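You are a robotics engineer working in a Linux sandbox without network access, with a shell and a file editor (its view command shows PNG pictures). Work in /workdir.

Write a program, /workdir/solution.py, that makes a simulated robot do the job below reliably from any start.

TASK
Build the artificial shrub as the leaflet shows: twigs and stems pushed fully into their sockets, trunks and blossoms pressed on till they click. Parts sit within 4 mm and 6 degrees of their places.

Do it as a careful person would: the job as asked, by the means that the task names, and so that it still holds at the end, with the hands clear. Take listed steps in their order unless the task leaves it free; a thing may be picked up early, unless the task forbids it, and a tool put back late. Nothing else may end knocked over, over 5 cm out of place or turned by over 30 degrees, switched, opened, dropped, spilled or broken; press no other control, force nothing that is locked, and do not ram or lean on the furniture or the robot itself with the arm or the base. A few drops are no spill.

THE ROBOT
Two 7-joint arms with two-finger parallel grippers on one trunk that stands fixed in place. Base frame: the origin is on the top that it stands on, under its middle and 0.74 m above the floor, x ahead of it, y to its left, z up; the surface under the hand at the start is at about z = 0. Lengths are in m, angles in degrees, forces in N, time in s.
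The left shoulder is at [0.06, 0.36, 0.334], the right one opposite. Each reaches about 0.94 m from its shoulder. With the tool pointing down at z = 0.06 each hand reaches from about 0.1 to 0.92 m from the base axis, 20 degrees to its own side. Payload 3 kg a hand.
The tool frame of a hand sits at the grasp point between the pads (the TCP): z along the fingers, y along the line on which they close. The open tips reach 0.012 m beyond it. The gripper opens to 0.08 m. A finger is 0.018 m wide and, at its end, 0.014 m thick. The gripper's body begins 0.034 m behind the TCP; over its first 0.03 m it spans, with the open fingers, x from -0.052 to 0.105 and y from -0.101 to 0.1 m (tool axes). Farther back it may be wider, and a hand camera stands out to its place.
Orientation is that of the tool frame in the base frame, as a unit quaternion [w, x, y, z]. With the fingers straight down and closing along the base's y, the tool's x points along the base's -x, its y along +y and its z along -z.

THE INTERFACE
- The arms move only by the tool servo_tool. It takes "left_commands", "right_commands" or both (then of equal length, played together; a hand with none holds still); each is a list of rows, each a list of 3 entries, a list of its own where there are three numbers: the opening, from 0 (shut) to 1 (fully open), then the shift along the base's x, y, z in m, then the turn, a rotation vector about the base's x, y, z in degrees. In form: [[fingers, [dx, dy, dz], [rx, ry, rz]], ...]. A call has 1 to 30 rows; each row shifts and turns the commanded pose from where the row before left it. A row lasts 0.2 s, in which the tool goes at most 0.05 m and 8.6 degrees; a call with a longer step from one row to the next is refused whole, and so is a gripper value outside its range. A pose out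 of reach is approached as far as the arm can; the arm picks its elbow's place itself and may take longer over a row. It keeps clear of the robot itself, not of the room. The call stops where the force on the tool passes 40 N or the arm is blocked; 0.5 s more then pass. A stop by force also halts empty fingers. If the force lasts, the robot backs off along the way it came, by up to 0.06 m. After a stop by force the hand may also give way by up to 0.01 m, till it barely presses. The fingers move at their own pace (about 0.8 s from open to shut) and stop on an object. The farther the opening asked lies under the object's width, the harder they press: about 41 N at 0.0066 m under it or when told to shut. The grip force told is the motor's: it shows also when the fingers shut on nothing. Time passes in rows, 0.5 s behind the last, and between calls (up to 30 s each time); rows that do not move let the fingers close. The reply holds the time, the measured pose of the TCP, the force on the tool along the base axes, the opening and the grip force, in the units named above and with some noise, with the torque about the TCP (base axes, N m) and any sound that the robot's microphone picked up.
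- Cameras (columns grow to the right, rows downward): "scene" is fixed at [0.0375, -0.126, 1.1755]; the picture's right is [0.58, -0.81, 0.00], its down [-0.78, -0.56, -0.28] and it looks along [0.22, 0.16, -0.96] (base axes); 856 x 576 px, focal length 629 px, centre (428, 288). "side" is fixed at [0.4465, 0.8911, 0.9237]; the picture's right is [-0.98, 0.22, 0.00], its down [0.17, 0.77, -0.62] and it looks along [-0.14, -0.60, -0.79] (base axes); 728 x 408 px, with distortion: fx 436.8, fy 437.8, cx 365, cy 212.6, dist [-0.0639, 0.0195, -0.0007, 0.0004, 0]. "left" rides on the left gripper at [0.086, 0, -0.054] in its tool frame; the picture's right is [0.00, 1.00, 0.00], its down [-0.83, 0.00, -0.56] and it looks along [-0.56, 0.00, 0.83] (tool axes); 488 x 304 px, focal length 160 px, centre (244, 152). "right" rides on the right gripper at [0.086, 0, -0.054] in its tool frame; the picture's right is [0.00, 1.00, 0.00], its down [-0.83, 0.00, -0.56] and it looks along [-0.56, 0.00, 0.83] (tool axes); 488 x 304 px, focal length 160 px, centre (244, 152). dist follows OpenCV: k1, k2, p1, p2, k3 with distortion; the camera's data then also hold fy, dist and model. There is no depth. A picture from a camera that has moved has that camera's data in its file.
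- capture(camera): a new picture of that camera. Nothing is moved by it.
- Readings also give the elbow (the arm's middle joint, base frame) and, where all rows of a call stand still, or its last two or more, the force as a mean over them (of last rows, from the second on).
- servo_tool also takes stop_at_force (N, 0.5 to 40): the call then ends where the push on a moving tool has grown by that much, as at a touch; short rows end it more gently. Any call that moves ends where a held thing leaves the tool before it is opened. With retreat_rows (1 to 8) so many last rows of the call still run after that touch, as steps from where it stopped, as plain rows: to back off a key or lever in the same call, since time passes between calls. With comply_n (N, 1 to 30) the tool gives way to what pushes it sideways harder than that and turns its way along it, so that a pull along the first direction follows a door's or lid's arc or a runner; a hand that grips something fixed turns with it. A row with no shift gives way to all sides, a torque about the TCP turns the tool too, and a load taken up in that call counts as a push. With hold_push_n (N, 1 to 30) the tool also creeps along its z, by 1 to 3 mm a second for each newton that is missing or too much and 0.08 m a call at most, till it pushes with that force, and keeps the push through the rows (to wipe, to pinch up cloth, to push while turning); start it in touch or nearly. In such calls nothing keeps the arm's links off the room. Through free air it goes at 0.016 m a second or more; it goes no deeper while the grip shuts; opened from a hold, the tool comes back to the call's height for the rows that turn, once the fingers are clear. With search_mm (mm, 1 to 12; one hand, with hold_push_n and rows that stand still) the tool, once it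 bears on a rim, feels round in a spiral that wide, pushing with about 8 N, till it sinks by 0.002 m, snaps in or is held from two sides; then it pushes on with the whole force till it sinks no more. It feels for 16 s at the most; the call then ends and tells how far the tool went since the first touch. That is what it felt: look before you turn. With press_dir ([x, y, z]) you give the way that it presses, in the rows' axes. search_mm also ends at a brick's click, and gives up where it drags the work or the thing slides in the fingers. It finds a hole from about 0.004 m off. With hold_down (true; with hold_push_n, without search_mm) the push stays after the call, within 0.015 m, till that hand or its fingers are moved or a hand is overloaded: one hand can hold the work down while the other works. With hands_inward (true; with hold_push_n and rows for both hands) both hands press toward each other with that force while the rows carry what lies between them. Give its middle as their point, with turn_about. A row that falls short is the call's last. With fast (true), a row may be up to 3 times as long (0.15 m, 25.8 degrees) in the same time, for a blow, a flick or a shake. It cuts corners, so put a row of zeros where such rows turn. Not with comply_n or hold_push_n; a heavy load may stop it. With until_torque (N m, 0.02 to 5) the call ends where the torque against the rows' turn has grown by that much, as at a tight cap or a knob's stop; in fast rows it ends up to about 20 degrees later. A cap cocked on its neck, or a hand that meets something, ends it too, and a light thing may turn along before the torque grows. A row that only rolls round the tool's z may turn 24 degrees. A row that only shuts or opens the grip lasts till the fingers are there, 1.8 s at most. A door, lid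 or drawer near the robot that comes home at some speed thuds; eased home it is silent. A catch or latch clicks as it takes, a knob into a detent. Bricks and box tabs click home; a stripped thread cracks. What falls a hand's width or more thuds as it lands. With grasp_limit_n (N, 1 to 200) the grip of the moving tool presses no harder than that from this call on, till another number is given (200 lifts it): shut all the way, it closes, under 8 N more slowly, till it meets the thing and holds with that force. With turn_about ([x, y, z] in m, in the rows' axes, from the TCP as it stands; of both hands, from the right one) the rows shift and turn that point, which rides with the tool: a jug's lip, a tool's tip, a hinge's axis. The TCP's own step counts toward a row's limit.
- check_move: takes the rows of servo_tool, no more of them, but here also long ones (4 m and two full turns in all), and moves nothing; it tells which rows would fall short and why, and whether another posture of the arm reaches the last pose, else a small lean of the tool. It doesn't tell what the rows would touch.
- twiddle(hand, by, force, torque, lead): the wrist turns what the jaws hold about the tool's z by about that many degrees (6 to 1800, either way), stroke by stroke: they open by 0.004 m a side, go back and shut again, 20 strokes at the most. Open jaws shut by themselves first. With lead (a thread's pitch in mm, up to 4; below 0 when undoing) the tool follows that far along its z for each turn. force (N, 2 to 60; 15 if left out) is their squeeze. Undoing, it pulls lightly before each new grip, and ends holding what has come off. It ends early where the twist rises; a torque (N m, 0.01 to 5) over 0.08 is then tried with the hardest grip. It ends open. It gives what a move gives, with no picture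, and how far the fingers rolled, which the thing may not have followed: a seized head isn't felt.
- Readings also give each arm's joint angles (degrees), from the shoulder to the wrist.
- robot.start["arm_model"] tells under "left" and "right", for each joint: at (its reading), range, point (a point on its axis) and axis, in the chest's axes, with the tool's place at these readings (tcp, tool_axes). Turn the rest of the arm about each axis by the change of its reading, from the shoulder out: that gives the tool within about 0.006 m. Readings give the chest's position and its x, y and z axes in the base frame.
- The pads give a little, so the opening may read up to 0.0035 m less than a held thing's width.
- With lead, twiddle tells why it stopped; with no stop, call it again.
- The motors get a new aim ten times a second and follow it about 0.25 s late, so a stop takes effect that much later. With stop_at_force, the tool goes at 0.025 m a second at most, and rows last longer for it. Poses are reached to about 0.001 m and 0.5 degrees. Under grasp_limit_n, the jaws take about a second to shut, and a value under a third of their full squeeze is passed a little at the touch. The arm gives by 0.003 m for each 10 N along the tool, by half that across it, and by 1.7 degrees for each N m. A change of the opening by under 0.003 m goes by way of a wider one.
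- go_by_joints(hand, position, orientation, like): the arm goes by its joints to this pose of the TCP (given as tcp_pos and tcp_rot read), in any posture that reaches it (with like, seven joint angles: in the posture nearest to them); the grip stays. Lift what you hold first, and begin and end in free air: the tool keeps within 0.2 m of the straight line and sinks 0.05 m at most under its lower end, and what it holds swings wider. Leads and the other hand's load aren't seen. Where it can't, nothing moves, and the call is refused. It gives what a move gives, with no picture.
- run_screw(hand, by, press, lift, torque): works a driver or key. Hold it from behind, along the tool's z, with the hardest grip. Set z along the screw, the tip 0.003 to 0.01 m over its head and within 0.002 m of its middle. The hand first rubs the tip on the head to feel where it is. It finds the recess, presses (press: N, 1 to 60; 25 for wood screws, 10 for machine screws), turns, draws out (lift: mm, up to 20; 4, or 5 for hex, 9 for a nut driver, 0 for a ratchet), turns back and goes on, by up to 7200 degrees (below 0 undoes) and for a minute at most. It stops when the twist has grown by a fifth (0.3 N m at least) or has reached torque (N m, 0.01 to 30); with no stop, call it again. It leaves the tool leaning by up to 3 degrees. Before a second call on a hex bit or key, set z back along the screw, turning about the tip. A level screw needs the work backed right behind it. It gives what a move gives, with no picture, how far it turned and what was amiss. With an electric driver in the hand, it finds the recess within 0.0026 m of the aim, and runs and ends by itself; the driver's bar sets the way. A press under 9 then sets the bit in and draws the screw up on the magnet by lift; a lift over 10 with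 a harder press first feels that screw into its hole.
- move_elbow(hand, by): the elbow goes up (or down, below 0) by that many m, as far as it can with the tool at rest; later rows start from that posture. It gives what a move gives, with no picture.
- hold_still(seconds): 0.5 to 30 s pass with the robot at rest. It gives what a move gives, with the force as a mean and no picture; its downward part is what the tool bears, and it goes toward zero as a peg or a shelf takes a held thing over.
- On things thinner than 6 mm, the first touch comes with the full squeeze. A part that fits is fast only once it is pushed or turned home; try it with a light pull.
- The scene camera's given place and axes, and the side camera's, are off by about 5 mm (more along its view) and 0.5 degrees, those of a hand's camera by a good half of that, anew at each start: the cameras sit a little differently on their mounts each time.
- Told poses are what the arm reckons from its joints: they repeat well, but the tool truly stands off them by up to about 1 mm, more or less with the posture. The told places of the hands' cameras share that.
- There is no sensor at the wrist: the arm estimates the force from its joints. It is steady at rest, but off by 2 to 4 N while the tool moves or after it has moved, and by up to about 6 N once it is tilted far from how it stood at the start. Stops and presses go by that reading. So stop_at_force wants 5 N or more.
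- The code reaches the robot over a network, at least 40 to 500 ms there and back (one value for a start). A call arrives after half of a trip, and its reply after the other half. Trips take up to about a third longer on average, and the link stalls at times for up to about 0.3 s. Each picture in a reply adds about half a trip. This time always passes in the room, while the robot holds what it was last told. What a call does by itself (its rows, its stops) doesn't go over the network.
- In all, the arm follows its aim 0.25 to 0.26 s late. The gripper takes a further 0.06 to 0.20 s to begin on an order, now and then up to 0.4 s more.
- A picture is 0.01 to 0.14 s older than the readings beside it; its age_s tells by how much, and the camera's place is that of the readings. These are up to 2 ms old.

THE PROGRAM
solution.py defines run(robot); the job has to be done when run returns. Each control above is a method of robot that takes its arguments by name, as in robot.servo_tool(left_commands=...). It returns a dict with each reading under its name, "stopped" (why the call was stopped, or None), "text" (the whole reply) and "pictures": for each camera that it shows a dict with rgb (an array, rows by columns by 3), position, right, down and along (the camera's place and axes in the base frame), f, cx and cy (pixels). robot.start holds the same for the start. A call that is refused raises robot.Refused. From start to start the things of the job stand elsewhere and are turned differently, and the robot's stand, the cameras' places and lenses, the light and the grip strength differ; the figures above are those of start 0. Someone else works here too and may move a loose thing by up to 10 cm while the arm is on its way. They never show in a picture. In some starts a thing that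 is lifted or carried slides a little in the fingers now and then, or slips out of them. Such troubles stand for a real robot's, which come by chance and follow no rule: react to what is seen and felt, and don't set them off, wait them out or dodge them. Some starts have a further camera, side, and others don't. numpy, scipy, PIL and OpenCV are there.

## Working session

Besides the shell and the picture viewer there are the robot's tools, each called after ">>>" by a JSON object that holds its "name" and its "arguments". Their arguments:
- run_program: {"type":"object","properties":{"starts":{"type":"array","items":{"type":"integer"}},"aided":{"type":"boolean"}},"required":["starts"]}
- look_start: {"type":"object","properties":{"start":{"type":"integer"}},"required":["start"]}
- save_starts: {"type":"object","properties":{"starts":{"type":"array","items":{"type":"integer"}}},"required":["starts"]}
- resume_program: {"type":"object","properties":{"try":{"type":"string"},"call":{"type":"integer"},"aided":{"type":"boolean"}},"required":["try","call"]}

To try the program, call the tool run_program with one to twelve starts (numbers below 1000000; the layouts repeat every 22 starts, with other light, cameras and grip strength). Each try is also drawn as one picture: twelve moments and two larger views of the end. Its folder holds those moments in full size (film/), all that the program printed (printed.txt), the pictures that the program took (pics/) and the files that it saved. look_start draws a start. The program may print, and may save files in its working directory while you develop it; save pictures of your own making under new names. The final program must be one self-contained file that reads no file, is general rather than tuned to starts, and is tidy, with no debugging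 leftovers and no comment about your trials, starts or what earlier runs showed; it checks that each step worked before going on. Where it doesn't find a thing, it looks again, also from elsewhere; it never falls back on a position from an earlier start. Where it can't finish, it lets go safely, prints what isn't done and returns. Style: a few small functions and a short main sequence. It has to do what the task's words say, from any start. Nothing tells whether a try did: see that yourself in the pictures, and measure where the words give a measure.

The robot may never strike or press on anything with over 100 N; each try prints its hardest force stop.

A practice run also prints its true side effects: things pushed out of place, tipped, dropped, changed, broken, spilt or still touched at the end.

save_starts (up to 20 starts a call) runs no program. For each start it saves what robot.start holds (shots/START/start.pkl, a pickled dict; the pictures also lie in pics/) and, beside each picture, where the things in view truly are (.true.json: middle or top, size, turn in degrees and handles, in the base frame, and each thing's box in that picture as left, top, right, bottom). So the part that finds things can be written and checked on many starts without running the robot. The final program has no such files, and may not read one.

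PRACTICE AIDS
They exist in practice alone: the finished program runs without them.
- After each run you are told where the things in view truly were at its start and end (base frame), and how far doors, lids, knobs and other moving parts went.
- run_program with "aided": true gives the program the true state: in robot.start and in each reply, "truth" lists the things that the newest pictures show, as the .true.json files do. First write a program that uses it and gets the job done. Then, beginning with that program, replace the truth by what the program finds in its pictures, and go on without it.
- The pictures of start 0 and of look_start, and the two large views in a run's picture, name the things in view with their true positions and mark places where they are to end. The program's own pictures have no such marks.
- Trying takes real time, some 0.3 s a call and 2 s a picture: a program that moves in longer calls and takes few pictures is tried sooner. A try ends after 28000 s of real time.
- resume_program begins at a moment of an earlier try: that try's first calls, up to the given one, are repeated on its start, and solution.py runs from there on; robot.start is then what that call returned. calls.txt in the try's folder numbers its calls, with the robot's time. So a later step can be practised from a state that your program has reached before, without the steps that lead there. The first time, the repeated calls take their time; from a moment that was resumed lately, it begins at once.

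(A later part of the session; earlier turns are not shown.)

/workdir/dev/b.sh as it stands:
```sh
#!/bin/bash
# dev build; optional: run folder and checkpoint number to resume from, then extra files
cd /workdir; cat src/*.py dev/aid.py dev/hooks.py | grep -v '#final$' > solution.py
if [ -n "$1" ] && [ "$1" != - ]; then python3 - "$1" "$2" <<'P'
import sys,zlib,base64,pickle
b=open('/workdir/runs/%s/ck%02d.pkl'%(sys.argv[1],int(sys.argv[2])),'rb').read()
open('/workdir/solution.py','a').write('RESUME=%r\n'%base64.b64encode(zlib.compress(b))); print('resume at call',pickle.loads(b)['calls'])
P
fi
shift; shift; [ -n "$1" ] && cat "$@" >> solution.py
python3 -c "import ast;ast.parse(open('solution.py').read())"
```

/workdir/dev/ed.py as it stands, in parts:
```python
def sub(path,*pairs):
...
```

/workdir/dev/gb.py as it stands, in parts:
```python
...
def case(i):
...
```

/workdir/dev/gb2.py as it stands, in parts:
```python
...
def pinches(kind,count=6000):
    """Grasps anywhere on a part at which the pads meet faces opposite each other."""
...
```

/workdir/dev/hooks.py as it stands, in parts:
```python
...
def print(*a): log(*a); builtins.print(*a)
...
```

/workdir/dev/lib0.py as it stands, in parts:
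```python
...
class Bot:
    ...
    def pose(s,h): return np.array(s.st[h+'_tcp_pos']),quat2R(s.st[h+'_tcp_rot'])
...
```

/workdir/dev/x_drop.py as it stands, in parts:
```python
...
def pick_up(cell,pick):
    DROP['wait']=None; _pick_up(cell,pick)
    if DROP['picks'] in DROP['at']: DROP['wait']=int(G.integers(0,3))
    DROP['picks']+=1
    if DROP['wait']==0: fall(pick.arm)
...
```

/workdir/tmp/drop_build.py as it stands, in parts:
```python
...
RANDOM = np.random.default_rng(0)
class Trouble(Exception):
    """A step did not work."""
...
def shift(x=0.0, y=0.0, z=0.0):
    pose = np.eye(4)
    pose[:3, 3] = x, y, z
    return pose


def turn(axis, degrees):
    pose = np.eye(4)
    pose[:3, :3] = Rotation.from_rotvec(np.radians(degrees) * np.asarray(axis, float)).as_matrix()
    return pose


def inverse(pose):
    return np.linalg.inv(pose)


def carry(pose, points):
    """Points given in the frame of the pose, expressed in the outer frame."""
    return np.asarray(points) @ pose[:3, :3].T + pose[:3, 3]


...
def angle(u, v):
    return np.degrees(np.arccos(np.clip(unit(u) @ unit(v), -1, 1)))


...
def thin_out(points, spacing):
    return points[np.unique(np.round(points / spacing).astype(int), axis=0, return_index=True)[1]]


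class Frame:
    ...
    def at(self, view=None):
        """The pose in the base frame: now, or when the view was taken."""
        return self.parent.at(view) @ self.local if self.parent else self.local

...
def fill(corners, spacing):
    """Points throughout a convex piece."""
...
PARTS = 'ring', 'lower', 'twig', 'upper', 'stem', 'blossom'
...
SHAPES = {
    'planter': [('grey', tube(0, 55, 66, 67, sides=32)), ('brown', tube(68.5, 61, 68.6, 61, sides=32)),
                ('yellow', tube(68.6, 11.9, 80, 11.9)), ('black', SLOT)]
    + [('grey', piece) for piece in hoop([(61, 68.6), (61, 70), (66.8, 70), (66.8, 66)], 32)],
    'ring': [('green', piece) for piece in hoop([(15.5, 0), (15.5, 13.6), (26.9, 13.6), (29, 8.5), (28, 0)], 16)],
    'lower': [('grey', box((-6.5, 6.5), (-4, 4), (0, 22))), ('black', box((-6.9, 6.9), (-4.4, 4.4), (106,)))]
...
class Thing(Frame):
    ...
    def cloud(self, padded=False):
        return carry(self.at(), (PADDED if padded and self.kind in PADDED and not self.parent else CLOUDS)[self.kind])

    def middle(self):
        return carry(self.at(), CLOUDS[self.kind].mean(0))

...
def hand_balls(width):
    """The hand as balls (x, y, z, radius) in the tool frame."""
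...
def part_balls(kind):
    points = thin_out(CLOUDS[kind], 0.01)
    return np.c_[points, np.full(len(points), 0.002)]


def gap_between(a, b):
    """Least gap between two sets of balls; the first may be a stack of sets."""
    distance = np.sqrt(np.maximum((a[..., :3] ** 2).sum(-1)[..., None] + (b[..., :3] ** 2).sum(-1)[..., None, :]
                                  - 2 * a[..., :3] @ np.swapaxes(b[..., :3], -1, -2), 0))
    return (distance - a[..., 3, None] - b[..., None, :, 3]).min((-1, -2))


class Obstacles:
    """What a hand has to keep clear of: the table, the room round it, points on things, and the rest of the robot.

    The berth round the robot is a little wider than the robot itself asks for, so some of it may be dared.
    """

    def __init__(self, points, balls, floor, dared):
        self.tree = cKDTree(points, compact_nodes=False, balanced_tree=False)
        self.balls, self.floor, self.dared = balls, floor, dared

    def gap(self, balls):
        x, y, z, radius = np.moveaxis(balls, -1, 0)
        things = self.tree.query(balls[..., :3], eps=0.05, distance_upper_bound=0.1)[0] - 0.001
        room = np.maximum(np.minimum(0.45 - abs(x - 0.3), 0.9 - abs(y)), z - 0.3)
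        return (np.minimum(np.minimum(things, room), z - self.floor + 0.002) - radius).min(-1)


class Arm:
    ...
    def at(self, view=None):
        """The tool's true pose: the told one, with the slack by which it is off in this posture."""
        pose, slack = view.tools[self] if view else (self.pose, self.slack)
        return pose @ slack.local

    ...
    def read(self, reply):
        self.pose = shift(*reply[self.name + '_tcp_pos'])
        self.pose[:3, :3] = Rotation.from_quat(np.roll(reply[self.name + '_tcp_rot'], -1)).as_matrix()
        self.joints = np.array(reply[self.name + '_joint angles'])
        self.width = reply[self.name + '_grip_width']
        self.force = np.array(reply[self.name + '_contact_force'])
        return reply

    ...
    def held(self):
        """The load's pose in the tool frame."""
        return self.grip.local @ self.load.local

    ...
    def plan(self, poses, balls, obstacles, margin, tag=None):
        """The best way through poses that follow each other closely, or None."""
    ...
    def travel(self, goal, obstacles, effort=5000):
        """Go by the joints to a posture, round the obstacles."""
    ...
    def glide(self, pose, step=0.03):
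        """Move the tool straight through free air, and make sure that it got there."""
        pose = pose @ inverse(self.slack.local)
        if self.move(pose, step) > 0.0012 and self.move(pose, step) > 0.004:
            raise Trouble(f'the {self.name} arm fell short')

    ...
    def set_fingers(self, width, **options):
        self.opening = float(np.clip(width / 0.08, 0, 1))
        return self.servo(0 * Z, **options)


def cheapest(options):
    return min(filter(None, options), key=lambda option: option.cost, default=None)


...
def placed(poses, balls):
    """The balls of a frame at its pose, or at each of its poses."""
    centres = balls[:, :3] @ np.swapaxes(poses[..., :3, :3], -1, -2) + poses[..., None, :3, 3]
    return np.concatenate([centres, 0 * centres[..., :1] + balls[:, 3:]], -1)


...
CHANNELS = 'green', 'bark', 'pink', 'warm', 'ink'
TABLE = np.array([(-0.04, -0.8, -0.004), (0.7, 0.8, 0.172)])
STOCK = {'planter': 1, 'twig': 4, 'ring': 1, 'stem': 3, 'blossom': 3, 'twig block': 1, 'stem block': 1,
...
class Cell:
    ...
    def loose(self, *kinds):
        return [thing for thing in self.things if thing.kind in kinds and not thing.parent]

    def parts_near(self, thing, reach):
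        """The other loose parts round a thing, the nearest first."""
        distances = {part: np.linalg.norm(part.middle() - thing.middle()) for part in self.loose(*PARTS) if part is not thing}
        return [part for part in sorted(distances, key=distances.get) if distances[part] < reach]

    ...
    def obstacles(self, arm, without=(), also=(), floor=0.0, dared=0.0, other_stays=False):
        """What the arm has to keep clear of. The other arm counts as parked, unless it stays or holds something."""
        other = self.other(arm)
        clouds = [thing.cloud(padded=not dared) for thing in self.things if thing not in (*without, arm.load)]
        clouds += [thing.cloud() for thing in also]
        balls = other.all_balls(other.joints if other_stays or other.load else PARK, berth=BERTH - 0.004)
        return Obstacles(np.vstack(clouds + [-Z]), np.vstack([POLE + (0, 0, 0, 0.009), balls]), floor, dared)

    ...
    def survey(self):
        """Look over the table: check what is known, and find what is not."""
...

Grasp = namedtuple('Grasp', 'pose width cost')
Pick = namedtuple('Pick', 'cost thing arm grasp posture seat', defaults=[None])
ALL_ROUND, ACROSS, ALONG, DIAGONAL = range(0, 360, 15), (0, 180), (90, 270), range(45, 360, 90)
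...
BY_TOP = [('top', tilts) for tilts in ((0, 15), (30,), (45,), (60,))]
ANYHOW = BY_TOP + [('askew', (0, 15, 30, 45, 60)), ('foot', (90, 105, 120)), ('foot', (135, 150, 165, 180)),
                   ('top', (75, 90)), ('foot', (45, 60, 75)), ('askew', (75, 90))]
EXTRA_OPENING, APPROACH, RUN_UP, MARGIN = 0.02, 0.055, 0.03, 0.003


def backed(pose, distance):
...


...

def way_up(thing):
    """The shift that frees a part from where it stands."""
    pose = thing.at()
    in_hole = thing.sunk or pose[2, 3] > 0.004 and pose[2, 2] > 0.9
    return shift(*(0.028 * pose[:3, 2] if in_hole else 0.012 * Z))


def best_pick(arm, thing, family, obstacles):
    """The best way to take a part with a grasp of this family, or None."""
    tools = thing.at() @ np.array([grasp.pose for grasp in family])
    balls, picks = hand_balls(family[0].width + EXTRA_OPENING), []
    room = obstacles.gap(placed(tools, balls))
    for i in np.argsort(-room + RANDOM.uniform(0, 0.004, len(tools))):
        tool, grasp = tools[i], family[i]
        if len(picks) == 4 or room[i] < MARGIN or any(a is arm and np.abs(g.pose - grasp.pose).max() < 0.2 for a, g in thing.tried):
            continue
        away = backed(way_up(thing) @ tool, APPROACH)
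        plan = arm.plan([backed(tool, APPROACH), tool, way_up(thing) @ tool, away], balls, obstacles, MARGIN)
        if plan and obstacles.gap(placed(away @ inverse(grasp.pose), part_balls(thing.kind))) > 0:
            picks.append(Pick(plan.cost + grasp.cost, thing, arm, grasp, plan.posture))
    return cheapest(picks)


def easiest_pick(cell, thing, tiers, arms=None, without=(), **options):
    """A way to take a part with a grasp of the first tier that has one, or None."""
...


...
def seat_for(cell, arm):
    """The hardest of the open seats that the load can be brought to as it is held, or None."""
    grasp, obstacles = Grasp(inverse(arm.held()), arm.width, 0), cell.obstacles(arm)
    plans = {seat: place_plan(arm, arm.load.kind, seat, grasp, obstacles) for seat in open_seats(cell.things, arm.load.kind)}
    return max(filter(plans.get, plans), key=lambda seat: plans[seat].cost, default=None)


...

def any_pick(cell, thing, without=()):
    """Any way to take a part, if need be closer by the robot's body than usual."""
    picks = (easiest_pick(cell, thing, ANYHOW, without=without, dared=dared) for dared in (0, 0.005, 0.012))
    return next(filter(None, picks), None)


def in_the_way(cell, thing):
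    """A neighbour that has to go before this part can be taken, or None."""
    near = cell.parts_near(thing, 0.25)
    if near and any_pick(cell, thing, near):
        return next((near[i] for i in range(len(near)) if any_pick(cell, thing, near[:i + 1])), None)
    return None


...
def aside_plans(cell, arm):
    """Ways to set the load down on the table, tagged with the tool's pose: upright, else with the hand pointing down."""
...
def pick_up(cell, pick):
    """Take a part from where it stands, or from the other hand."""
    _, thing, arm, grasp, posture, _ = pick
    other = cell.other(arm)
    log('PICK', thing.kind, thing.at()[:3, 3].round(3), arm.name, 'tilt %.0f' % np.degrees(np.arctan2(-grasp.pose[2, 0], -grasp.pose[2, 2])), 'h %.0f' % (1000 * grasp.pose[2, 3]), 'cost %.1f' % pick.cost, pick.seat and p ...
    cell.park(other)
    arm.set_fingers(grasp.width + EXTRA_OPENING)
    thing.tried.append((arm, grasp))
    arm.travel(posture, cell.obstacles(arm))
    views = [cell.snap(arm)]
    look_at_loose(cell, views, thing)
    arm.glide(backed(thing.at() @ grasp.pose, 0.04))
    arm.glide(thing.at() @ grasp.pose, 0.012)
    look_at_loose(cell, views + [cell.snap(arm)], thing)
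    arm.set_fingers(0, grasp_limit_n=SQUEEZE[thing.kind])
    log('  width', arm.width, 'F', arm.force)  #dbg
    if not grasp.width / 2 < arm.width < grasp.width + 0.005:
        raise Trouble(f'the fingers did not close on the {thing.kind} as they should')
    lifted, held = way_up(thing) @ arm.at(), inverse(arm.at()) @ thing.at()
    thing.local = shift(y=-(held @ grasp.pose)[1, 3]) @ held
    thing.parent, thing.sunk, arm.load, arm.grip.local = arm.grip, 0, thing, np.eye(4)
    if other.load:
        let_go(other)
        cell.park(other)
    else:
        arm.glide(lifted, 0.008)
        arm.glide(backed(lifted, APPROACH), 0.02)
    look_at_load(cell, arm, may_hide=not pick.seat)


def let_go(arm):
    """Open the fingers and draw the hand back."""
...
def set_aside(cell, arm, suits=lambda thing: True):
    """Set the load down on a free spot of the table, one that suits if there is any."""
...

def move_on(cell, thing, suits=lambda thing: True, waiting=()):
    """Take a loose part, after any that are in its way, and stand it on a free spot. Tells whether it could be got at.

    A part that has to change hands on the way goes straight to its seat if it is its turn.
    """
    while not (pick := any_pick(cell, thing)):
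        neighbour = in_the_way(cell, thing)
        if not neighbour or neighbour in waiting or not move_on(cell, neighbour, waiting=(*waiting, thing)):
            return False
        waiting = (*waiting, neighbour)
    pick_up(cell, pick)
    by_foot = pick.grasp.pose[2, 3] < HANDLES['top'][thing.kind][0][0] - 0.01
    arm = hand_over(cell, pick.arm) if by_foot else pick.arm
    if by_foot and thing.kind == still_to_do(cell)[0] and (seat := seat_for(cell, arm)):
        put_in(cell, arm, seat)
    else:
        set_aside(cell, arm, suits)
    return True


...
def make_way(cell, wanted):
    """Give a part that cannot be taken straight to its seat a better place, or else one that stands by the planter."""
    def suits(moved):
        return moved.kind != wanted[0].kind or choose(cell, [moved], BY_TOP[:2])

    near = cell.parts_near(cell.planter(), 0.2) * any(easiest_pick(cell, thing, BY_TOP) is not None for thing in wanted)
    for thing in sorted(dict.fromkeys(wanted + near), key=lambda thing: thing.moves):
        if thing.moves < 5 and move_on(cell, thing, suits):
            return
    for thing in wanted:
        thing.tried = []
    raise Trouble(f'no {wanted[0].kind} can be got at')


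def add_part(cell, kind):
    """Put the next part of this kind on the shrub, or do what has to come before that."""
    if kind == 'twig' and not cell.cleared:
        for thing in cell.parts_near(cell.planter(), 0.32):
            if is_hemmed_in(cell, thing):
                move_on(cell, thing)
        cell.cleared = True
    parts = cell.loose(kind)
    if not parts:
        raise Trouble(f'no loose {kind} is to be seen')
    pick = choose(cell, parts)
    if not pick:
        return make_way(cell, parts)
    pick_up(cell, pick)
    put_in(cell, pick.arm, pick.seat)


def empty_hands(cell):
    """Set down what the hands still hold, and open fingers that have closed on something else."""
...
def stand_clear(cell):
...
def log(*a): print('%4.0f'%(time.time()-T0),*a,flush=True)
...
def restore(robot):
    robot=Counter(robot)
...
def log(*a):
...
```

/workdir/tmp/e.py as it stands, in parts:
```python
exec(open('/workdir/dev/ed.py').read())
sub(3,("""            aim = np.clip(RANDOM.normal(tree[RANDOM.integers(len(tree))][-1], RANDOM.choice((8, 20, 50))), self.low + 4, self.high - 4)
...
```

View /workdir/tmp/a.png

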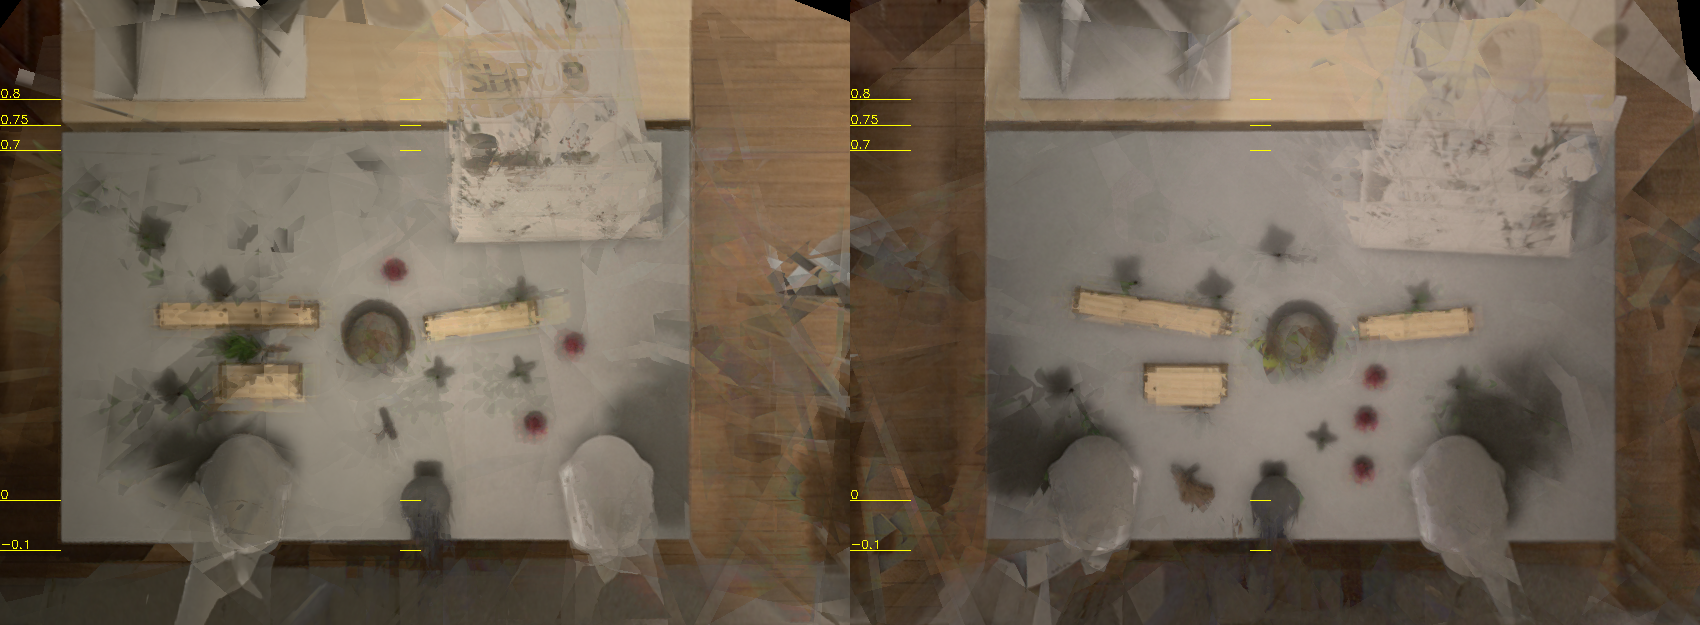

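```bash
cd /workdir; cat > dev/gb4.py <<'P'
import sys
_a=sys.argv; exec(open('/workdir/dev/gb.py').read().split("if __name__=='__main__':\n    lo")[0]); sys.argv=_a
exec(open('/workdir/dev/hooks.py').read().split("def state_of")[0].split("class Counter")[0])
def pinch_at(cloud,pose):
    points=carry(inverse(pose),cloud); points=points[(abs(points[:,0])<.0105)&(points[:,2]<.0125)]
    pad=points[(abs(points[:,0])<.007)&(abs(points[:,2])<.009)]
    if len(pad)<8: return None
    low,high=pad[:,1].min(),pad[:,1].max()
    faces=pad[pad[:,1]<low+.001,::2],pad[pad[:,1]>high-.001,::2]
    if .007<high-low<.06 and np.ptp(points[:,1])<high-low+.002 and cKDTree(faces[0]).query(faces[1])[0].min()<.002+(high-low)/5:
        return Grasp(pose@shift(y=(low+high)/2),high-low,0)
FINE={k:thin_out(np.vstack([fill(c,.002) for _,c in SHAPES[k]]),.002) for k in PARTS}
def try_pinch(cell,t,margin,play,lift,N=30000,dared=.012):
    tools=np.tile(np.eye(4),(N,1,1)); tools[:,:3,:3]=Rotation.random(N,RANDOM).as_matrix(); tools[:,:3,3]=RANDOM.choice(t.cloud(),N)
    tools=backed(tools[tools[:,2,2]<-.2],.004); n=0; inv=inverse(t.at()); hand=hand_balls(.03)
    ob=cell.obstacles(cell.arms[0],cell.loose(*PARTS),dared=dared)
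    tools=tools[ob.gap(placed(tools,hand[hand[:,2]<-.03]))>margin-.003]
    G=list(filter(None,(pinch_at(FINE[t.kind],inv@T) for T in tools)))
    obs={arm:cell.obstacles(arm,cell.loose(*PARTS),dared=dared) for arm in cell.arms}
    for g in G:
        tool=t.at()@g.pose; balls=hand_balls(g.width+play); up=shift(z=lift)@tool
        if ob.gap(placed(tool,balls))<margin or gap_between(placed(g.pose,balls),part_balls(t.kind))<-.002: continue
        n+=any(arm.plan([backed(tool,APPROACH),tool,up,backed(up,APPROACH)],balls,obs[arm],margin) for arm in cell.arms)
        if n>=2: break
    return n,len(tools),len(G)
if __name__=='__main__':
    H=[int(x) for x in open('/workdir/tmp/hard.txt')][int(sys.argv[1])::2]
    for i in H:
        cell,t=case(i); t0=time.time()
        if t.kind=='ring' and t.local[2,2]<-.9: continue
        R=[try_pinch(cell,t,*o) for o in((.003,.02,.012),(0,.02,.012),(0,.01,.012),(0,.01,.004))]
        print(i,t.kind,*[r[0] for r in R],R[-1][1:],t.middle().round(2),'%.0fs'%(time.time()-t0),flush=True)
P
export OMP_NUM_THREADS=1 OPENBLAS_NUM_THREADS=1; (timeout 560 python3 dev/gb4.py 0 > tmp/gd0.txt 2>&1 &) ; timeout 560 python3 dev/gb4.py 1 > tmp/gd1.txt 2>&1; sleep 15; cat tmp/gd0.txt tmp/gd1.txt | awk '{n[$2]++; for(i=3;i<7;i++) if($i>0) s[$2,i]++} END{for(k in n) print k,n[k],s[k,3]+0,s[k,4]+0,s[k,5]+0,s[k,6]+0}'; tail -n 12 tmp/gd1.txt
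```

```text
twig 9 9 9 9 9
lower 4 4 4 4 4
ring 6 5 6 6 6
upper 13 8 8 10 10
blossom 23 10 14 17 16
stem 20 13 15 17 18
525 stem 2 2 2 2 (887, 125) [ 0.22 -0.08  0.02] 7s
528 ring 2 2 2 2 (5376, 971) [ 0.22 -0.42  0.03] 3s
572 stem 0 0 0 0 (394, 32) [0.25 0.11 0.02] 6s
575 blossom 2 2 2 2 (2160, 817) [0.15 0.13 0.02] 4s
580 upper 0 1 0 0 (183, 17) [0.69 0.06 0.01] 3s
588 lower 2 2 2 2 (5013, 610) [0.18 0.37 0.03] 5s
595 blossom 0 2 2 2 (161, 55) [ 0.37 -0.14  0.01] 6s
615 blossom 1 2 2 2 (256, 98) [ 0.35 -0.06  0.01] 6s
636 upper 1 2 2 1 (2961, 543) [ 0.08 -0.02  0.01] 6s
653 upper 1 2 2 2 (450, 53) [0.25 0.09 0.01] 5s
668 stem 2 2 2 2 (650, 86) [0.4  0.13 0.03] 7s
693 blossom 1 2 2 1 (150, 54) [ 0.43 -0.2   0.02] 9s
```

```bash
cd /workdir && cat dev/ed.py && python3 - <<'P'
exec(open('/workdir/dev/ed.py').read())
sub(3,("""    The berth round the robot is a little wider than the robot itself asks for, so some of it may be dared.
""","""    The berths are a little wider than is needed, the more so round the robot, so some of them may be dared.
"""),("distance_upper_bound=0.1)[0] - 0.001","distance_upper_bound=0.1)[0] - 0.001 + self.dared / 5"),
("np.minimum(0.45 - abs(x - 0.3), 0.9 - abs(y))","np.minimum(0.47 - abs(x - 0.32), 0.9 - abs(y))"))
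sub(5,("TABLE = np.array([(-0.04, -0.8, -0.004), (0.7, 0.8, 0.172)])","TABLE = np.array([(-0.08, -0.8, -0.004), (0.76, 0.8, 0.172)])"))
sub(7,("Grasp = namedtuple('Grasp', 'pose width cost')\n","EXTRA_OPENING, APPROACH, RUN_UP, MARGIN = 0.02, 0.055, 0.03, 0.003\nGrasp = namedtuple('Grasp', 'pose width cost extra', defaults=[0, EXTRA_OPENING])\n"),
("('askew', (75, 90))]\nEXTRA_OPENING, APPROACH, RUN_UP, MARGIN = 0.02, 0.055, 0.03, 0.003\n","('askew', (75, 90))]\n"),
("hand_balls(family[0].width + EXTRA_OPENING)","hand_balls(family[0].width + family[0].extra)"),
("Grasp(inverse(arm.held()), arm.width, 0)","Grasp(inverse(arm.held()), arm.width)"),
("def way_up(thing):",'''def pinches(kind):
    """Grasps at random places of a part where the pads meet it from opposite sides."""
    cloud = thin_out(np.vstack([fill(corners, 0.002) for _, corners in SHAPES[kind]]), 0.002)
    for spin in Rotation.random(40000, RANDOM).as_rotvec(degrees=True):
        pose = backed(shift(*RANDOM.choice(cloud)) @ turn(spin, 1), 0.004)
        x, y, z = carry(inverse(pose), cloud).T
        passed, on_pad = y[(abs(x) < 0.0105) & (z < 0.0125)], (abs(x) < 0.007) & (abs(z) < 0.009)
        low, high, pad = y[on_pad].min(), y[on_pad].max(), np.c_[x, z][on_pad]
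        if 0.007 < high - low < 0.06 and np.ptp(passed) < high - low + 0.002:
            skew = np.linalg.norm(pad[y[on_pad] < low + 0.001][:, None] - pad[y[on_pad] > high - 0.001], axis=2).min()
            grasp = Grasp(pose @ shift(y=(low + high) / 2), high - low, extra=0.012)
            hand = placed(grasp.pose, hand_balls(grasp.width + grasp.extra))
            if skew < 0.002 + grasp.width / 5 and gap_between(hand, part_balls(kind)) > -0.002:
                yield grasp


def way_up(thing):'''),
('''def any_pick(cell, thing, without=()):
    """Any way to take a part, if need be closer by the robot's body than usual."""
''','''def any_pick(cell, thing, without=()):
    """A way to take a part by any of its handles, if need be closer by things than usual, or None."""
'''),
('''def in_the_way(cell, thing):
    """A neighbour that has to go before this part can be taken, or None."""
    near = cell.parts_near(thing, 0.25)
    if near and any_pick(cell, thing, near):
        return next((near[i] for i in range(len(near)) if any_pick(cell, thing, near[:i + 1])), None)
''','''def pinch_pick(cell, thing, without=()):
    """A way to take a part none of whose handles can be got at, or None."""
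    obstacles = {arm: cell.obstacles(arm, [thing, *without], dared=0.012) for arm in cell.arms}
    picks = (best_pick(arm, thing, [grasp], obstacles[arm]) for grasp in pinches(thing.kind) for arm in cell.arms)
    return cheapest(itertools.islice(filter(None, picks), 12))


def in_the_way(cell, thing, find_pick):
    """A neighbour that has to go before this part can be taken, or None."""
    near = cell.parts_near(thing, 0.25)
    if near and find_pick(cell, thing, near):
        return next((near[i] for i in range(len(near)) if find_pick(cell, thing, near[:i + 1])), None)
'''))
sub(8,("arm.set_fingers(grasp.width + EXTRA_OPENING)","arm.set_fingers(grasp.width + grasp.extra)"),
("Grasp(inverse(arm.held()), arm.width, 0)","Grasp(inverse(arm.held()), arm.width)"),
("def move_on(cell, thing, suits=lambda thing: True, waiting=()):","def move_on(cell, thing, suits=lambda thing: True, find_pick=any_pick, waiting=()):"),
("""(pick := any_pick(cell, thing)):
        neighbour = in_the_way(cell, thing)""","""(pick := find_pick(cell, thing)):
        neighbour = in_the_way(cell, thing, find_pick)"""),
("""    for thing in wanted:
        thing.tried = []
    raise Trouble(f'no {wanted[0].kind} can be got at')
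""","""    for thing in wanted:
        thing.tried = []
    if not any(move_on(cell, thing, suits, pinch_pick) for thing in wanted):
        raise Trouble(f'no {wanted[0].kind} can be got at')
"""),
("""    parts = cell.loose(kind)
    if not parts:""","""    fallen = [thing for thing in cell.loose(kind) if angle(thing.at()[:3, 2], Z) > 30]
    parts = fallen or cell.loose(kind)
    if not parts:"""))
P
cat > dev/gb5.py <<'P'
import sys
_a=sys.argv; exec(open('/workdir/dev/gb.py').read().split("if __name__=='__main__':\n    lo")[0]); sys.argv=_a
H=[int(x) for x in open('/workdir/tmp/hard.txt')][int(sys.argv[1])::2]
for i in H:
    cell,t=case(i); t0=time.time()
    if t.kind=='ring' and t.local[2,2]<-.9: continue
    pk=pinch_pick(cell,t,cell.loose(*PARTS))
    print(i,t.kind,int(bool(pk)),t.middle().round(2),pk and ((pk.grasp.pose[:3,3]*1000).round(),round(pk.grasp.width,3),(t.at()@pk.grasp.pose)[:3,2].round(1)),'%.0fs'%(time.time()-t0),flush=True)
P
export OMP_NUM_THREADS=1 OPENBLAS_NUM_THREADS=1; (timeout 560 python3 dev/gb5.py 0 > tmp/gd0.txt 2>&1 &) ; timeout 560 python3 dev/gb5.py 1 > tmp/gd1.txt 2>&1; sleep 10; cat tmp/gd0.txt tmp/gd1.txt | awk '{n[$2]++; s[$2]+=$3} END{for(k in n) print k,n[k],s[k]}'; tail -n 22 tmp/gd1.txt | cut -c1-150
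```

```text
def sub(path,*pairs):
    path='/workdir/src/'+[f for f in __import__('os').listdir('/workdir/src') if f.startswith(str(path))][0]
    s=open(path).read()
    for a,b in pairs:
        if isinstance(a,tuple): a=s[s.index(a[0]):s.index(a[1],s.index(a[0]))]
        assert s.count(a)==1,(path,a,s.count(a))
        s=s.replace(a,b)
    open(path,'w').write(s)
twig 9 9
lower 4 4
ring 6 6
upper 15 14
blossom 27 15
stem 21 17
396 stem 1 [0.28 0.   0.03] (array([ -3., -27.,  63.]), np.float64(0.017), array([-0. ,  0.7, -0.8])) 3s
419 blossom 1 [ 0.27 -0.01  0.02] (array([ 0., -4., 22.]), np.float64(0.039), array([ 0.5,  0.6, -0.7])) 13s
423 twig 1 [0.29 0.15 0.03] (array([ -0.,  -4., 149.]), np.float64(0.034), array([-0.7, -0.6, -0.3])) 7s
427 blossom 0 [ 0.16 -0.37  0.02] None 21s
449 blossom 1 [0.21 0.05 0.01] (array([  0., -10.,   6.]), np.float64(0.038), array([ 0.4,  0.3, -0.9])) 19s
451 stem 1 [0.38 0.08 0.02] (array([-5., -5., 73.]), np.float64(0.037), array([-0.5,  0.4, -0.8])) 9s
467 upper 0 [0.18 0.29 0.01] None 10s
499 blossom 1 [ 0.24 -0.29  0.02] (array([-8., 16., 20.]), np.float64(0.041), array([-0.6,  0.5, -0.6])) 20s
509 blossom 0 [0.25 0.2  0.01] None 20s
512 twig 1 [ 0.21 -0.1   0.03] (array([  2.,  -7., 149.]), np.float64(0.033), array([ 0.1, -0.7, -0.7])) 9s
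525 stem 1 [ 0.22 -0.08  0.02] (array([-14.,   2.,  70.]), np.float64(0.045), array([ 0.6,  0.5, -0.6])) 9s
528 ring 1 [ 0.22 -0.42  0.03] (array([10., 11.,  8.]), np.float64(0.054), array([-0.8, -0. , -0.6])) 1s
572 stem 1 [0.25 0.11 0.02] (array([-26.,   1.,  60.]), np.float64(0.019), array([ 0.6, -0.4, -0.7])) 8s
575 blossom 1 [0.15 0.13 0.02] (array([  7., -10.,  17.]), np.float64(0.035), array([ 0.2, -0.2, -1. ])) 5s
580 upper 1 [0.69 0.06 0.01] (array([ 1., -4., -1.]), np.float64(0.014), array([ 0.1, -0.1, -1. ])) 10s
588 lower 1 [0.18 0.37 0.03] (array([  3., -28.,  72.]), np.float64(0.015), array([-0.7, -0.5, -0.5])) 6s
595 blossom 0 [ 0.37 -0.14  0.01] None 22s
615 blossom 1 [ 0.35 -0.06  0.01] (array([-5., -3.,  4.]), np.float64(0.036), array([-0. ,  0.8, -0.7])) 21s
636 upper 1 [ 0.08 -0.02  0.01] (array([-17.,  -8.,  64.]), np.float64(0.053), array([-0.5,  0.1, -0.8])) 10s
653 upper 1 [0.25 0.09 0.01] (array([-10.,   8.,  57.]), np.float64(0.055), array([ 0.3,  0.6, -0.8])) 11s
668 stem 1 [0.4  0.13 0.03] (array([ -3., -10.,  75.]), np.float64(0.035), array([-0.5, -0.1, -0.8])) 3s
693 blossom 1 [ 0.43 -0.2   0.02] (array([-13.,   3.,  14.]), np.float64(0.035), array([-0.3,  0.3, -0.9])) 23s
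```

```bash
cd /workdir; bash dev/b.sh 078_start1 8
```

```text
resume at call 368
```

>>> {"name": "resume_program", "arguments": {"try": "078_start1", "call": 368, "aided": true}}

```text
start 1: the program ran to its end; ended at 1127 s after 365 calls; force stops 0; side effects: none; picture: runs/080_start1/film.png
truly, at the start (base frame, m): green moss ring middle [0.411, -0.361, 0.008], turned -75.0 degrees; leafy twig middle [0.51, 0.523, 0.076], turned 26.0 degrees; leafy twig middle [0.214, 0.491, 0.076], turned -180.0 degrees; leafy twig middle [0.41, 0.397, 0.076], turned -13.0 degrees; leafy twig middle [0.369, 0.233, 0.086], turned -44.0 degrees; flower stem middle [0.251, -0.184, 0.045], turned 26.0 degrees; flower stem middle [0.247, -0.024, 0.045], turned -174.0 degrees; flower stem middle [0.403, -0.184, 0.045], turned -176.0 degrees; long lower trunk middle [0.155, 0.214, 0.053], turned -130.0 degrees; short upper trunk middle [0.149, 0.075, 0.04], turned 23.0 degrees; pink camellia blossom middle [0.155, -0.216, 0.015], turned -131.0 degrees; pink camellia blossom middle [0.456, 0.061, 0.015], turned 101.0 degrees; pink camellia blossom middle [0.31, -0.294, 0.015], turned 2.0 degrees; leaflet middle [0.613, -0.264, 0.133], turned -89.0 degrees; stem block middle [0.36, -0.112, 0.013], turned -82.0 degrees; twig block middle [0.368, 0.371, 0.013], turned -89.0 degrees
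truly, at the end (base frame, m): green moss ring middle [0.32, 0.1, 0.074], turned -6.0 degrees; leafy twig middle [0.32, 0.186, 0.136], turned 148.0 degrees; leafy twig middle [0.32, 0.014, 0.136], turned -150.0 degrees; leafy twig middle [0.243, 0.099, 0.179], turned 112.0 degrees; leafy twig middle [0.397, 0.101, 0.179], turned -18.0 degrees; flower stem middle [0.319, 0.051, 0.214], turned 22.0 degrees; flower stem middle [0.32, 0.1, 0.253], turned -150.0 degrees; flower stem middle [0.32, 0.149, 0.214], turned 107.0 degrees; long lower trunk middle [0.32, 0.1, 0.111], turned -90.0 degrees; short upper trunk middle [0.32, 0.1, 0.188], turned 89.0 degrees; pink camellia blossom middle [0.32, 0.188, 0.246], turned -158.0 degrees; pink camellia blossom middle [0.32, 0.1, 0.303], turned 108.0 degrees; pink camellia blossom middle [0.319, 0.012, 0.246], turned 5.0 degrees
The shrub is built.
```

```bash
cd /workdir && grep -v "settle\|push to\|measured\|confirm\|ended at\|seat \|seated" runs/080_start1/log.txt | cut -c1-150 | head -24; bash dev/b.sh 078_start4 11
```

```text
   0 #368 CHECKPOINT 8 call 368
   0 #368 PICK twig [0.301 0.274 0.003] left tilt 15 h 145 cost 1.5 None
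 609 #374        loose twig err [0.1 0.9 1. ] tilt 75/75 | 
 612 #376     miss [-0.7 -1.9 -2.3] [-0.1  0.5 -0.1]
 613 #377     miss [-0.5 -1.7 -2.3] [ 0.1  0.3 -0.3]
 613 #378        loose twig err [0.2 1.4 1.4] tilt 75/75 | 
 615 #379   width 0.0223 F [-1.8  3.   2.1]
 616 #380     miss [0.5 3.8 4.6] [-0.1 -0.9  0. ]
 619 #383   in hand [-0.3 -0.3  2.2  0.4  1.4 -0.6] 0.46 -> 0.69
 619 #383        held twig err [0.2 1.  0.5] tilt 76/76 | 
 619 #383 ASIDE twig [[-0.0, -0.0, 1.0], [0.51, 0.22, 0.0]] 12
 636 #392        loose twig err [-0.4  0.1  0.1] tilt 0/0 | 
 636 #392 CHECKPOINT 9 call 392
 636 #392 PICK twig [0.511 0.219 0.   ] left tilt 0 h 133 cost -0.4 [0.8 0.  0.6]
 644 #396        loose twig err [-0.2 -1.3  0.2] tilt 0/0 | 
 647 #399        loose twig err [-0.1 -0.5 -0. ] tilt 1/0 | 
 649 #400   width 0.023 F [-0.5  0.5  0.2]
 652 #403   in hand [ 1.4 -0.1 -1.   0.2 -0.7  0.4] 0.78 -> 0.74
 652 #403        held twig err [ 0.3 -0.3  1.7] tilt 0/0 | 
 656 #406   in hand [ 1.4 -0.2 -1.2 -0.  -0.6  0.3] 0.75 -> 0.74
 656 #406        held twig err [ 0.4 -0.3  1.4] tilt 52/52 | 
 678 #427 CHECKPOINT 10 call 427
 678 #427 PICK upper [0.149 0.075 0.   ] left tilt 15 h 70 cost 1.5 [-0. -0.  1.]
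 688 #433        loose upper err [0.6 0.7 0.2] tilt 0/0 | 
resume at call 617
```

>>> {"name": "resume_program", "arguments": {"try": "078_start4", "call": 617, "aided": true}}

```text
start 4: the program ran to its end; ended at 1510 s after 371 calls; force stops 0; side effects: none; picture: runs/081_start4/film.png
truly, at the start (base frame, m): green moss ring middle [0.271, -0.426, 0.008], turned -88.0 degrees; leafy twig middle [0.432, 0.435, 0.076], turned 174.0 degrees; leafy twig middle [0.169, 0.009, 0.076], turned 123.0 degrees; leafy twig middle [0.392, 0.241, 0.076], turned 163.0 degrees; leafy twig middle [0.485, -0.039, 0.076], turned -132.0 degrees; flower stem middle [0.242, -0.298, 0.045], turned 21.0 degrees; flower stem middle [0.451, -0.206, 0.045], turned -173.0 degrees; flower stem middle [0.376, -0.53, 0.045], turned 64.0 degrees; long lower trunk middle [0.098, 0.194, 0.053], turned -162.0 degrees; short upper trunk middle [0.269, 0.342, 0.04], turned -130.0 degrees; pink camellia blossom middle [0.162, -0.165, 0.015], turned -21.0 degrees; pink camellia blossom middle [0.188, -0.451, 0.015], turned 169.0 degrees; pink camellia blossom middle [0.454, -0.378, 0.015], turned -106.0 degrees; leaflet middle [0.618, -0.39, 0.133], turned -89.0 degrees; leaflet middle [0.896, 0.3, 0.133], turned 90.0 degrees; stem block middle [0.36, -0.29, 0.013], turned -90.0 degrees
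truly, at the end (base frame, m): green moss ring middle [0.32, -0.05, 0.074], turned -66.0 degrees; leafy twig middle [0.243, -0.049, 0.179], turned 68.0 degrees; leafy twig middle [0.321, 0.036, 0.136], turned 147.0 degrees; leafy twig middle [0.319, -0.136, 0.136], turned -66.0 degrees; leafy twig middle [0.397, -0.051, 0.179], turned -161.0 degrees; flower stem middle [0.32, -0.099, 0.214], turned -23.0 degrees; flower stem middle [0.32, -0.001, 0.214], turned 1.0 degrees; flower stem middle [0.32, -0.05, 0.253], turned 165.0 degrees; long lower trunk middle [0.32, -0.05, 0.111], turned -91.0 degrees; short upper trunk middle [0.32, -0.05, 0.188], turned -90.0 degrees; pink camellia blossom middle [0.32, -0.138, 0.246], turned 108.0 degrees; pink camellia blossom middle [0.32, 0.038, 0.246], turned -175.0 degrees; pink camellia blossom middle [0.32, -0.05, 0.303], turned -7.0 degrees
Setback: the twig is not where it was.
The shrub is built.
```

```bash
cd /workdir; grep -v "settle\|push to\|measured\|confirm\|ended at\|seat \|seated" runs/081_start4/log.txt | cut -c1-150 | head -36
```

```text
   0 #617 CHECKPOINT 11 call 617
   0 #617 PICK twig [ 0.392 -0.19   0.004] right tilt -66 h 76 cost -0.1 None
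1007 #621 Setback: the twig is not where it was.
1066 #663 SURVEY 1 16 views
1066 #663 CHECKPOINT 12 call 663
1066 #663 PICK twig [ 0.428 -0.166  0.004] left tilt 30 h 145 cost 1.1 [0.8 0.  0.6]
1088 #670        loose twig err [0.9 0.2 0.9] tilt 75/75 | 
1092 #673        loose twig err [0.9 0.3 0.7] tilt 75/75 | 
1093 #674   width 0.0228 F [-1.5 -1.3  0.6]
1096 #677   in hand [-0.3  0.1  0.   0.1 -0.1 -0. ] 0.78 -> 0.79
1096 #677        held twig err [0.9 1.1 0.3] tilt 75/75 | 
1099 #680   in hand [-0.5  0.1  0.2  0.1  0.  -0. ] 0.73 -> 0.74
1099 #680        held twig err [0.7 0.8 0.6] tilt 52/52 | 
1120 #701 CHECKPOINT 13 call 701
1120 #701 PICK upper [0.269 0.343 0.   ] right tilt -15 h 70 cost -0.1 [-0. -0.  1.]
1135 #708        loose upper err [ 1.  -0.4  0. ] tilt 0/0 | 
1138 #711        loose upper err [ 0.7 -0.1  0. ] tilt 0/0 | 
1139 #712   width 0.0152 F [-0.3  0.6  0. ]
1142 #715   in hand [ 0.5 -0.  -0.3 -0.3  0.1 -0.1] 0.62 -> 0.62
1142 #715        held upper err [ 0.4 -0.6  0.3] tilt 0/0 | 
1146 #718   in hand [ 0.3  0.1 -0.2 -0.1  0.1  0.3] 0.64 -> 0.64
1146 #718        held upper err [1.  0.8 0. ] tilt 0/0 | 
1159 #732       reply servo_tool heard: snap
1162 #735 CHECKPOINT 14 call 735
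1162 #735 PICK stem [ 0.51   0.101 -0.   ] left tilt 0 h 81 cost -0.2 [ 0.  -0.7  0.7]
1180 #741        loose stem err [ 0.2  0.2 -0.4] tilt 0/0 | 
1183 #744        loose stem err [ 0.2  0.3 -0.2] tilt 0/0 | 
1185 #745   width 0.0096 F [ 0.7 -0.6 -0.1]
1187 #748   in hand [ 0.5 -0.1 -0.6  0.3 -0.3  0.4] 0.83 -> 0.84
1187 #748        held stem err [0.7 0.8 1.5] tilt 0/0 | 
1193 #751   in hand [ 0.1 -0.5 -0.1 -0.1  0.2  1.1] 0.77 -> 0.79
1193 #751        held stem err [0.7 0.6 0.9] tilt 48/48 | 
1213 #772 CHECKPOINT 15 call 772
1213 #772 PICK stem [ 0.446 -0.205  0.   ] right tilt 0 h 81 cost -0.3 [-0.   0.7  0.7]
1232 #780        loose stem err [-0.6  0.6 -0.5] tilt 0/0 | 
1235 #783        loose stem err [-0.3  0.8 -0.6] tilt 0/0 | 
```

```bash
cd /workdir && cat > dev/x_pinch.py <<'P'
# practice only: topple parts at free spots, then take each by a random pinch
def run(robot):
    cell=restore(robot); cell.look_round=lambda *a:[]; globals()['turn_to_slot']=lambda *a:None
    cell.survey(); G=np.random.default_rng()
    for kind in ['twig','twig','stem','stem','blossom','blossom','upper','lower']:
        try:
            t=[t for t in cell.loose(kind) if not t.moves]; t=t[G.integers(len(t))]
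            pick=easiest_pick(cell,t,BY_TOP)
            if not pick: continue
            pick_up(cell,pick); arm=pick.arm; plan=next(aside_plans(cell,arm)); arm.travel(plan.posture,cell.obstacles(arm)); t.moves=1
            try: arm.glide(backed(plan.tag,.02)@turn(Y,G.choice([-1,1])*(50 if kind=='blossom' else 25)))
            except Trouble: pass
            let_go(arm)
        except Trouble as e:
            print('prep',e); empty_hands(cell)
    for rnd in range(2):
      cell.survey()
      for t in [t for t in cell.loose(*PARTS) if angle(t.at()[:3,2],Z)>30]:
        pick=pinch_pick(cell,t); stage='pick'
        if not pick: log('RESULT',t.kind,'none'); continue
        g=pick.grasp; d='%s w%.0f at %s y%s z%s tilt %.0f'%(t.kind,g.width*1000,(g.pose[:3,3]*1000).round(),g.pose[:3,1].round(1),(t.at()@g.pose)[:3,2].round(1),angle(t.at()[:3,2],Z))
        try:
            pick_up(cell,pick); stage='aside'; d+=' got %.0f'%(pick.arm.width*1000)
            plan=next(aside_plans(cell,pick.arm)); pick.arm.travel(plan.posture,cell.obstacles(pick.arm)); stage='down'
            d+=' there %.0f'%(pick.arm.width*1000)
            set_aside(cell,pick.arm); log('RESULT ok',d,'ends %.0f'%angle(t.at()[:3,2],Z))
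        except Trouble as e:
            log('RESULT fail',stage,d,[round(a.width*1000) for a in cell.arms],e)
            try: empty_hands(cell)
            except Trouble as e: log('empty',e)
    stand_clear(cell)
P
bash dev/b.sh - - dev/x_pinch.py
```

```text
(no output)
```

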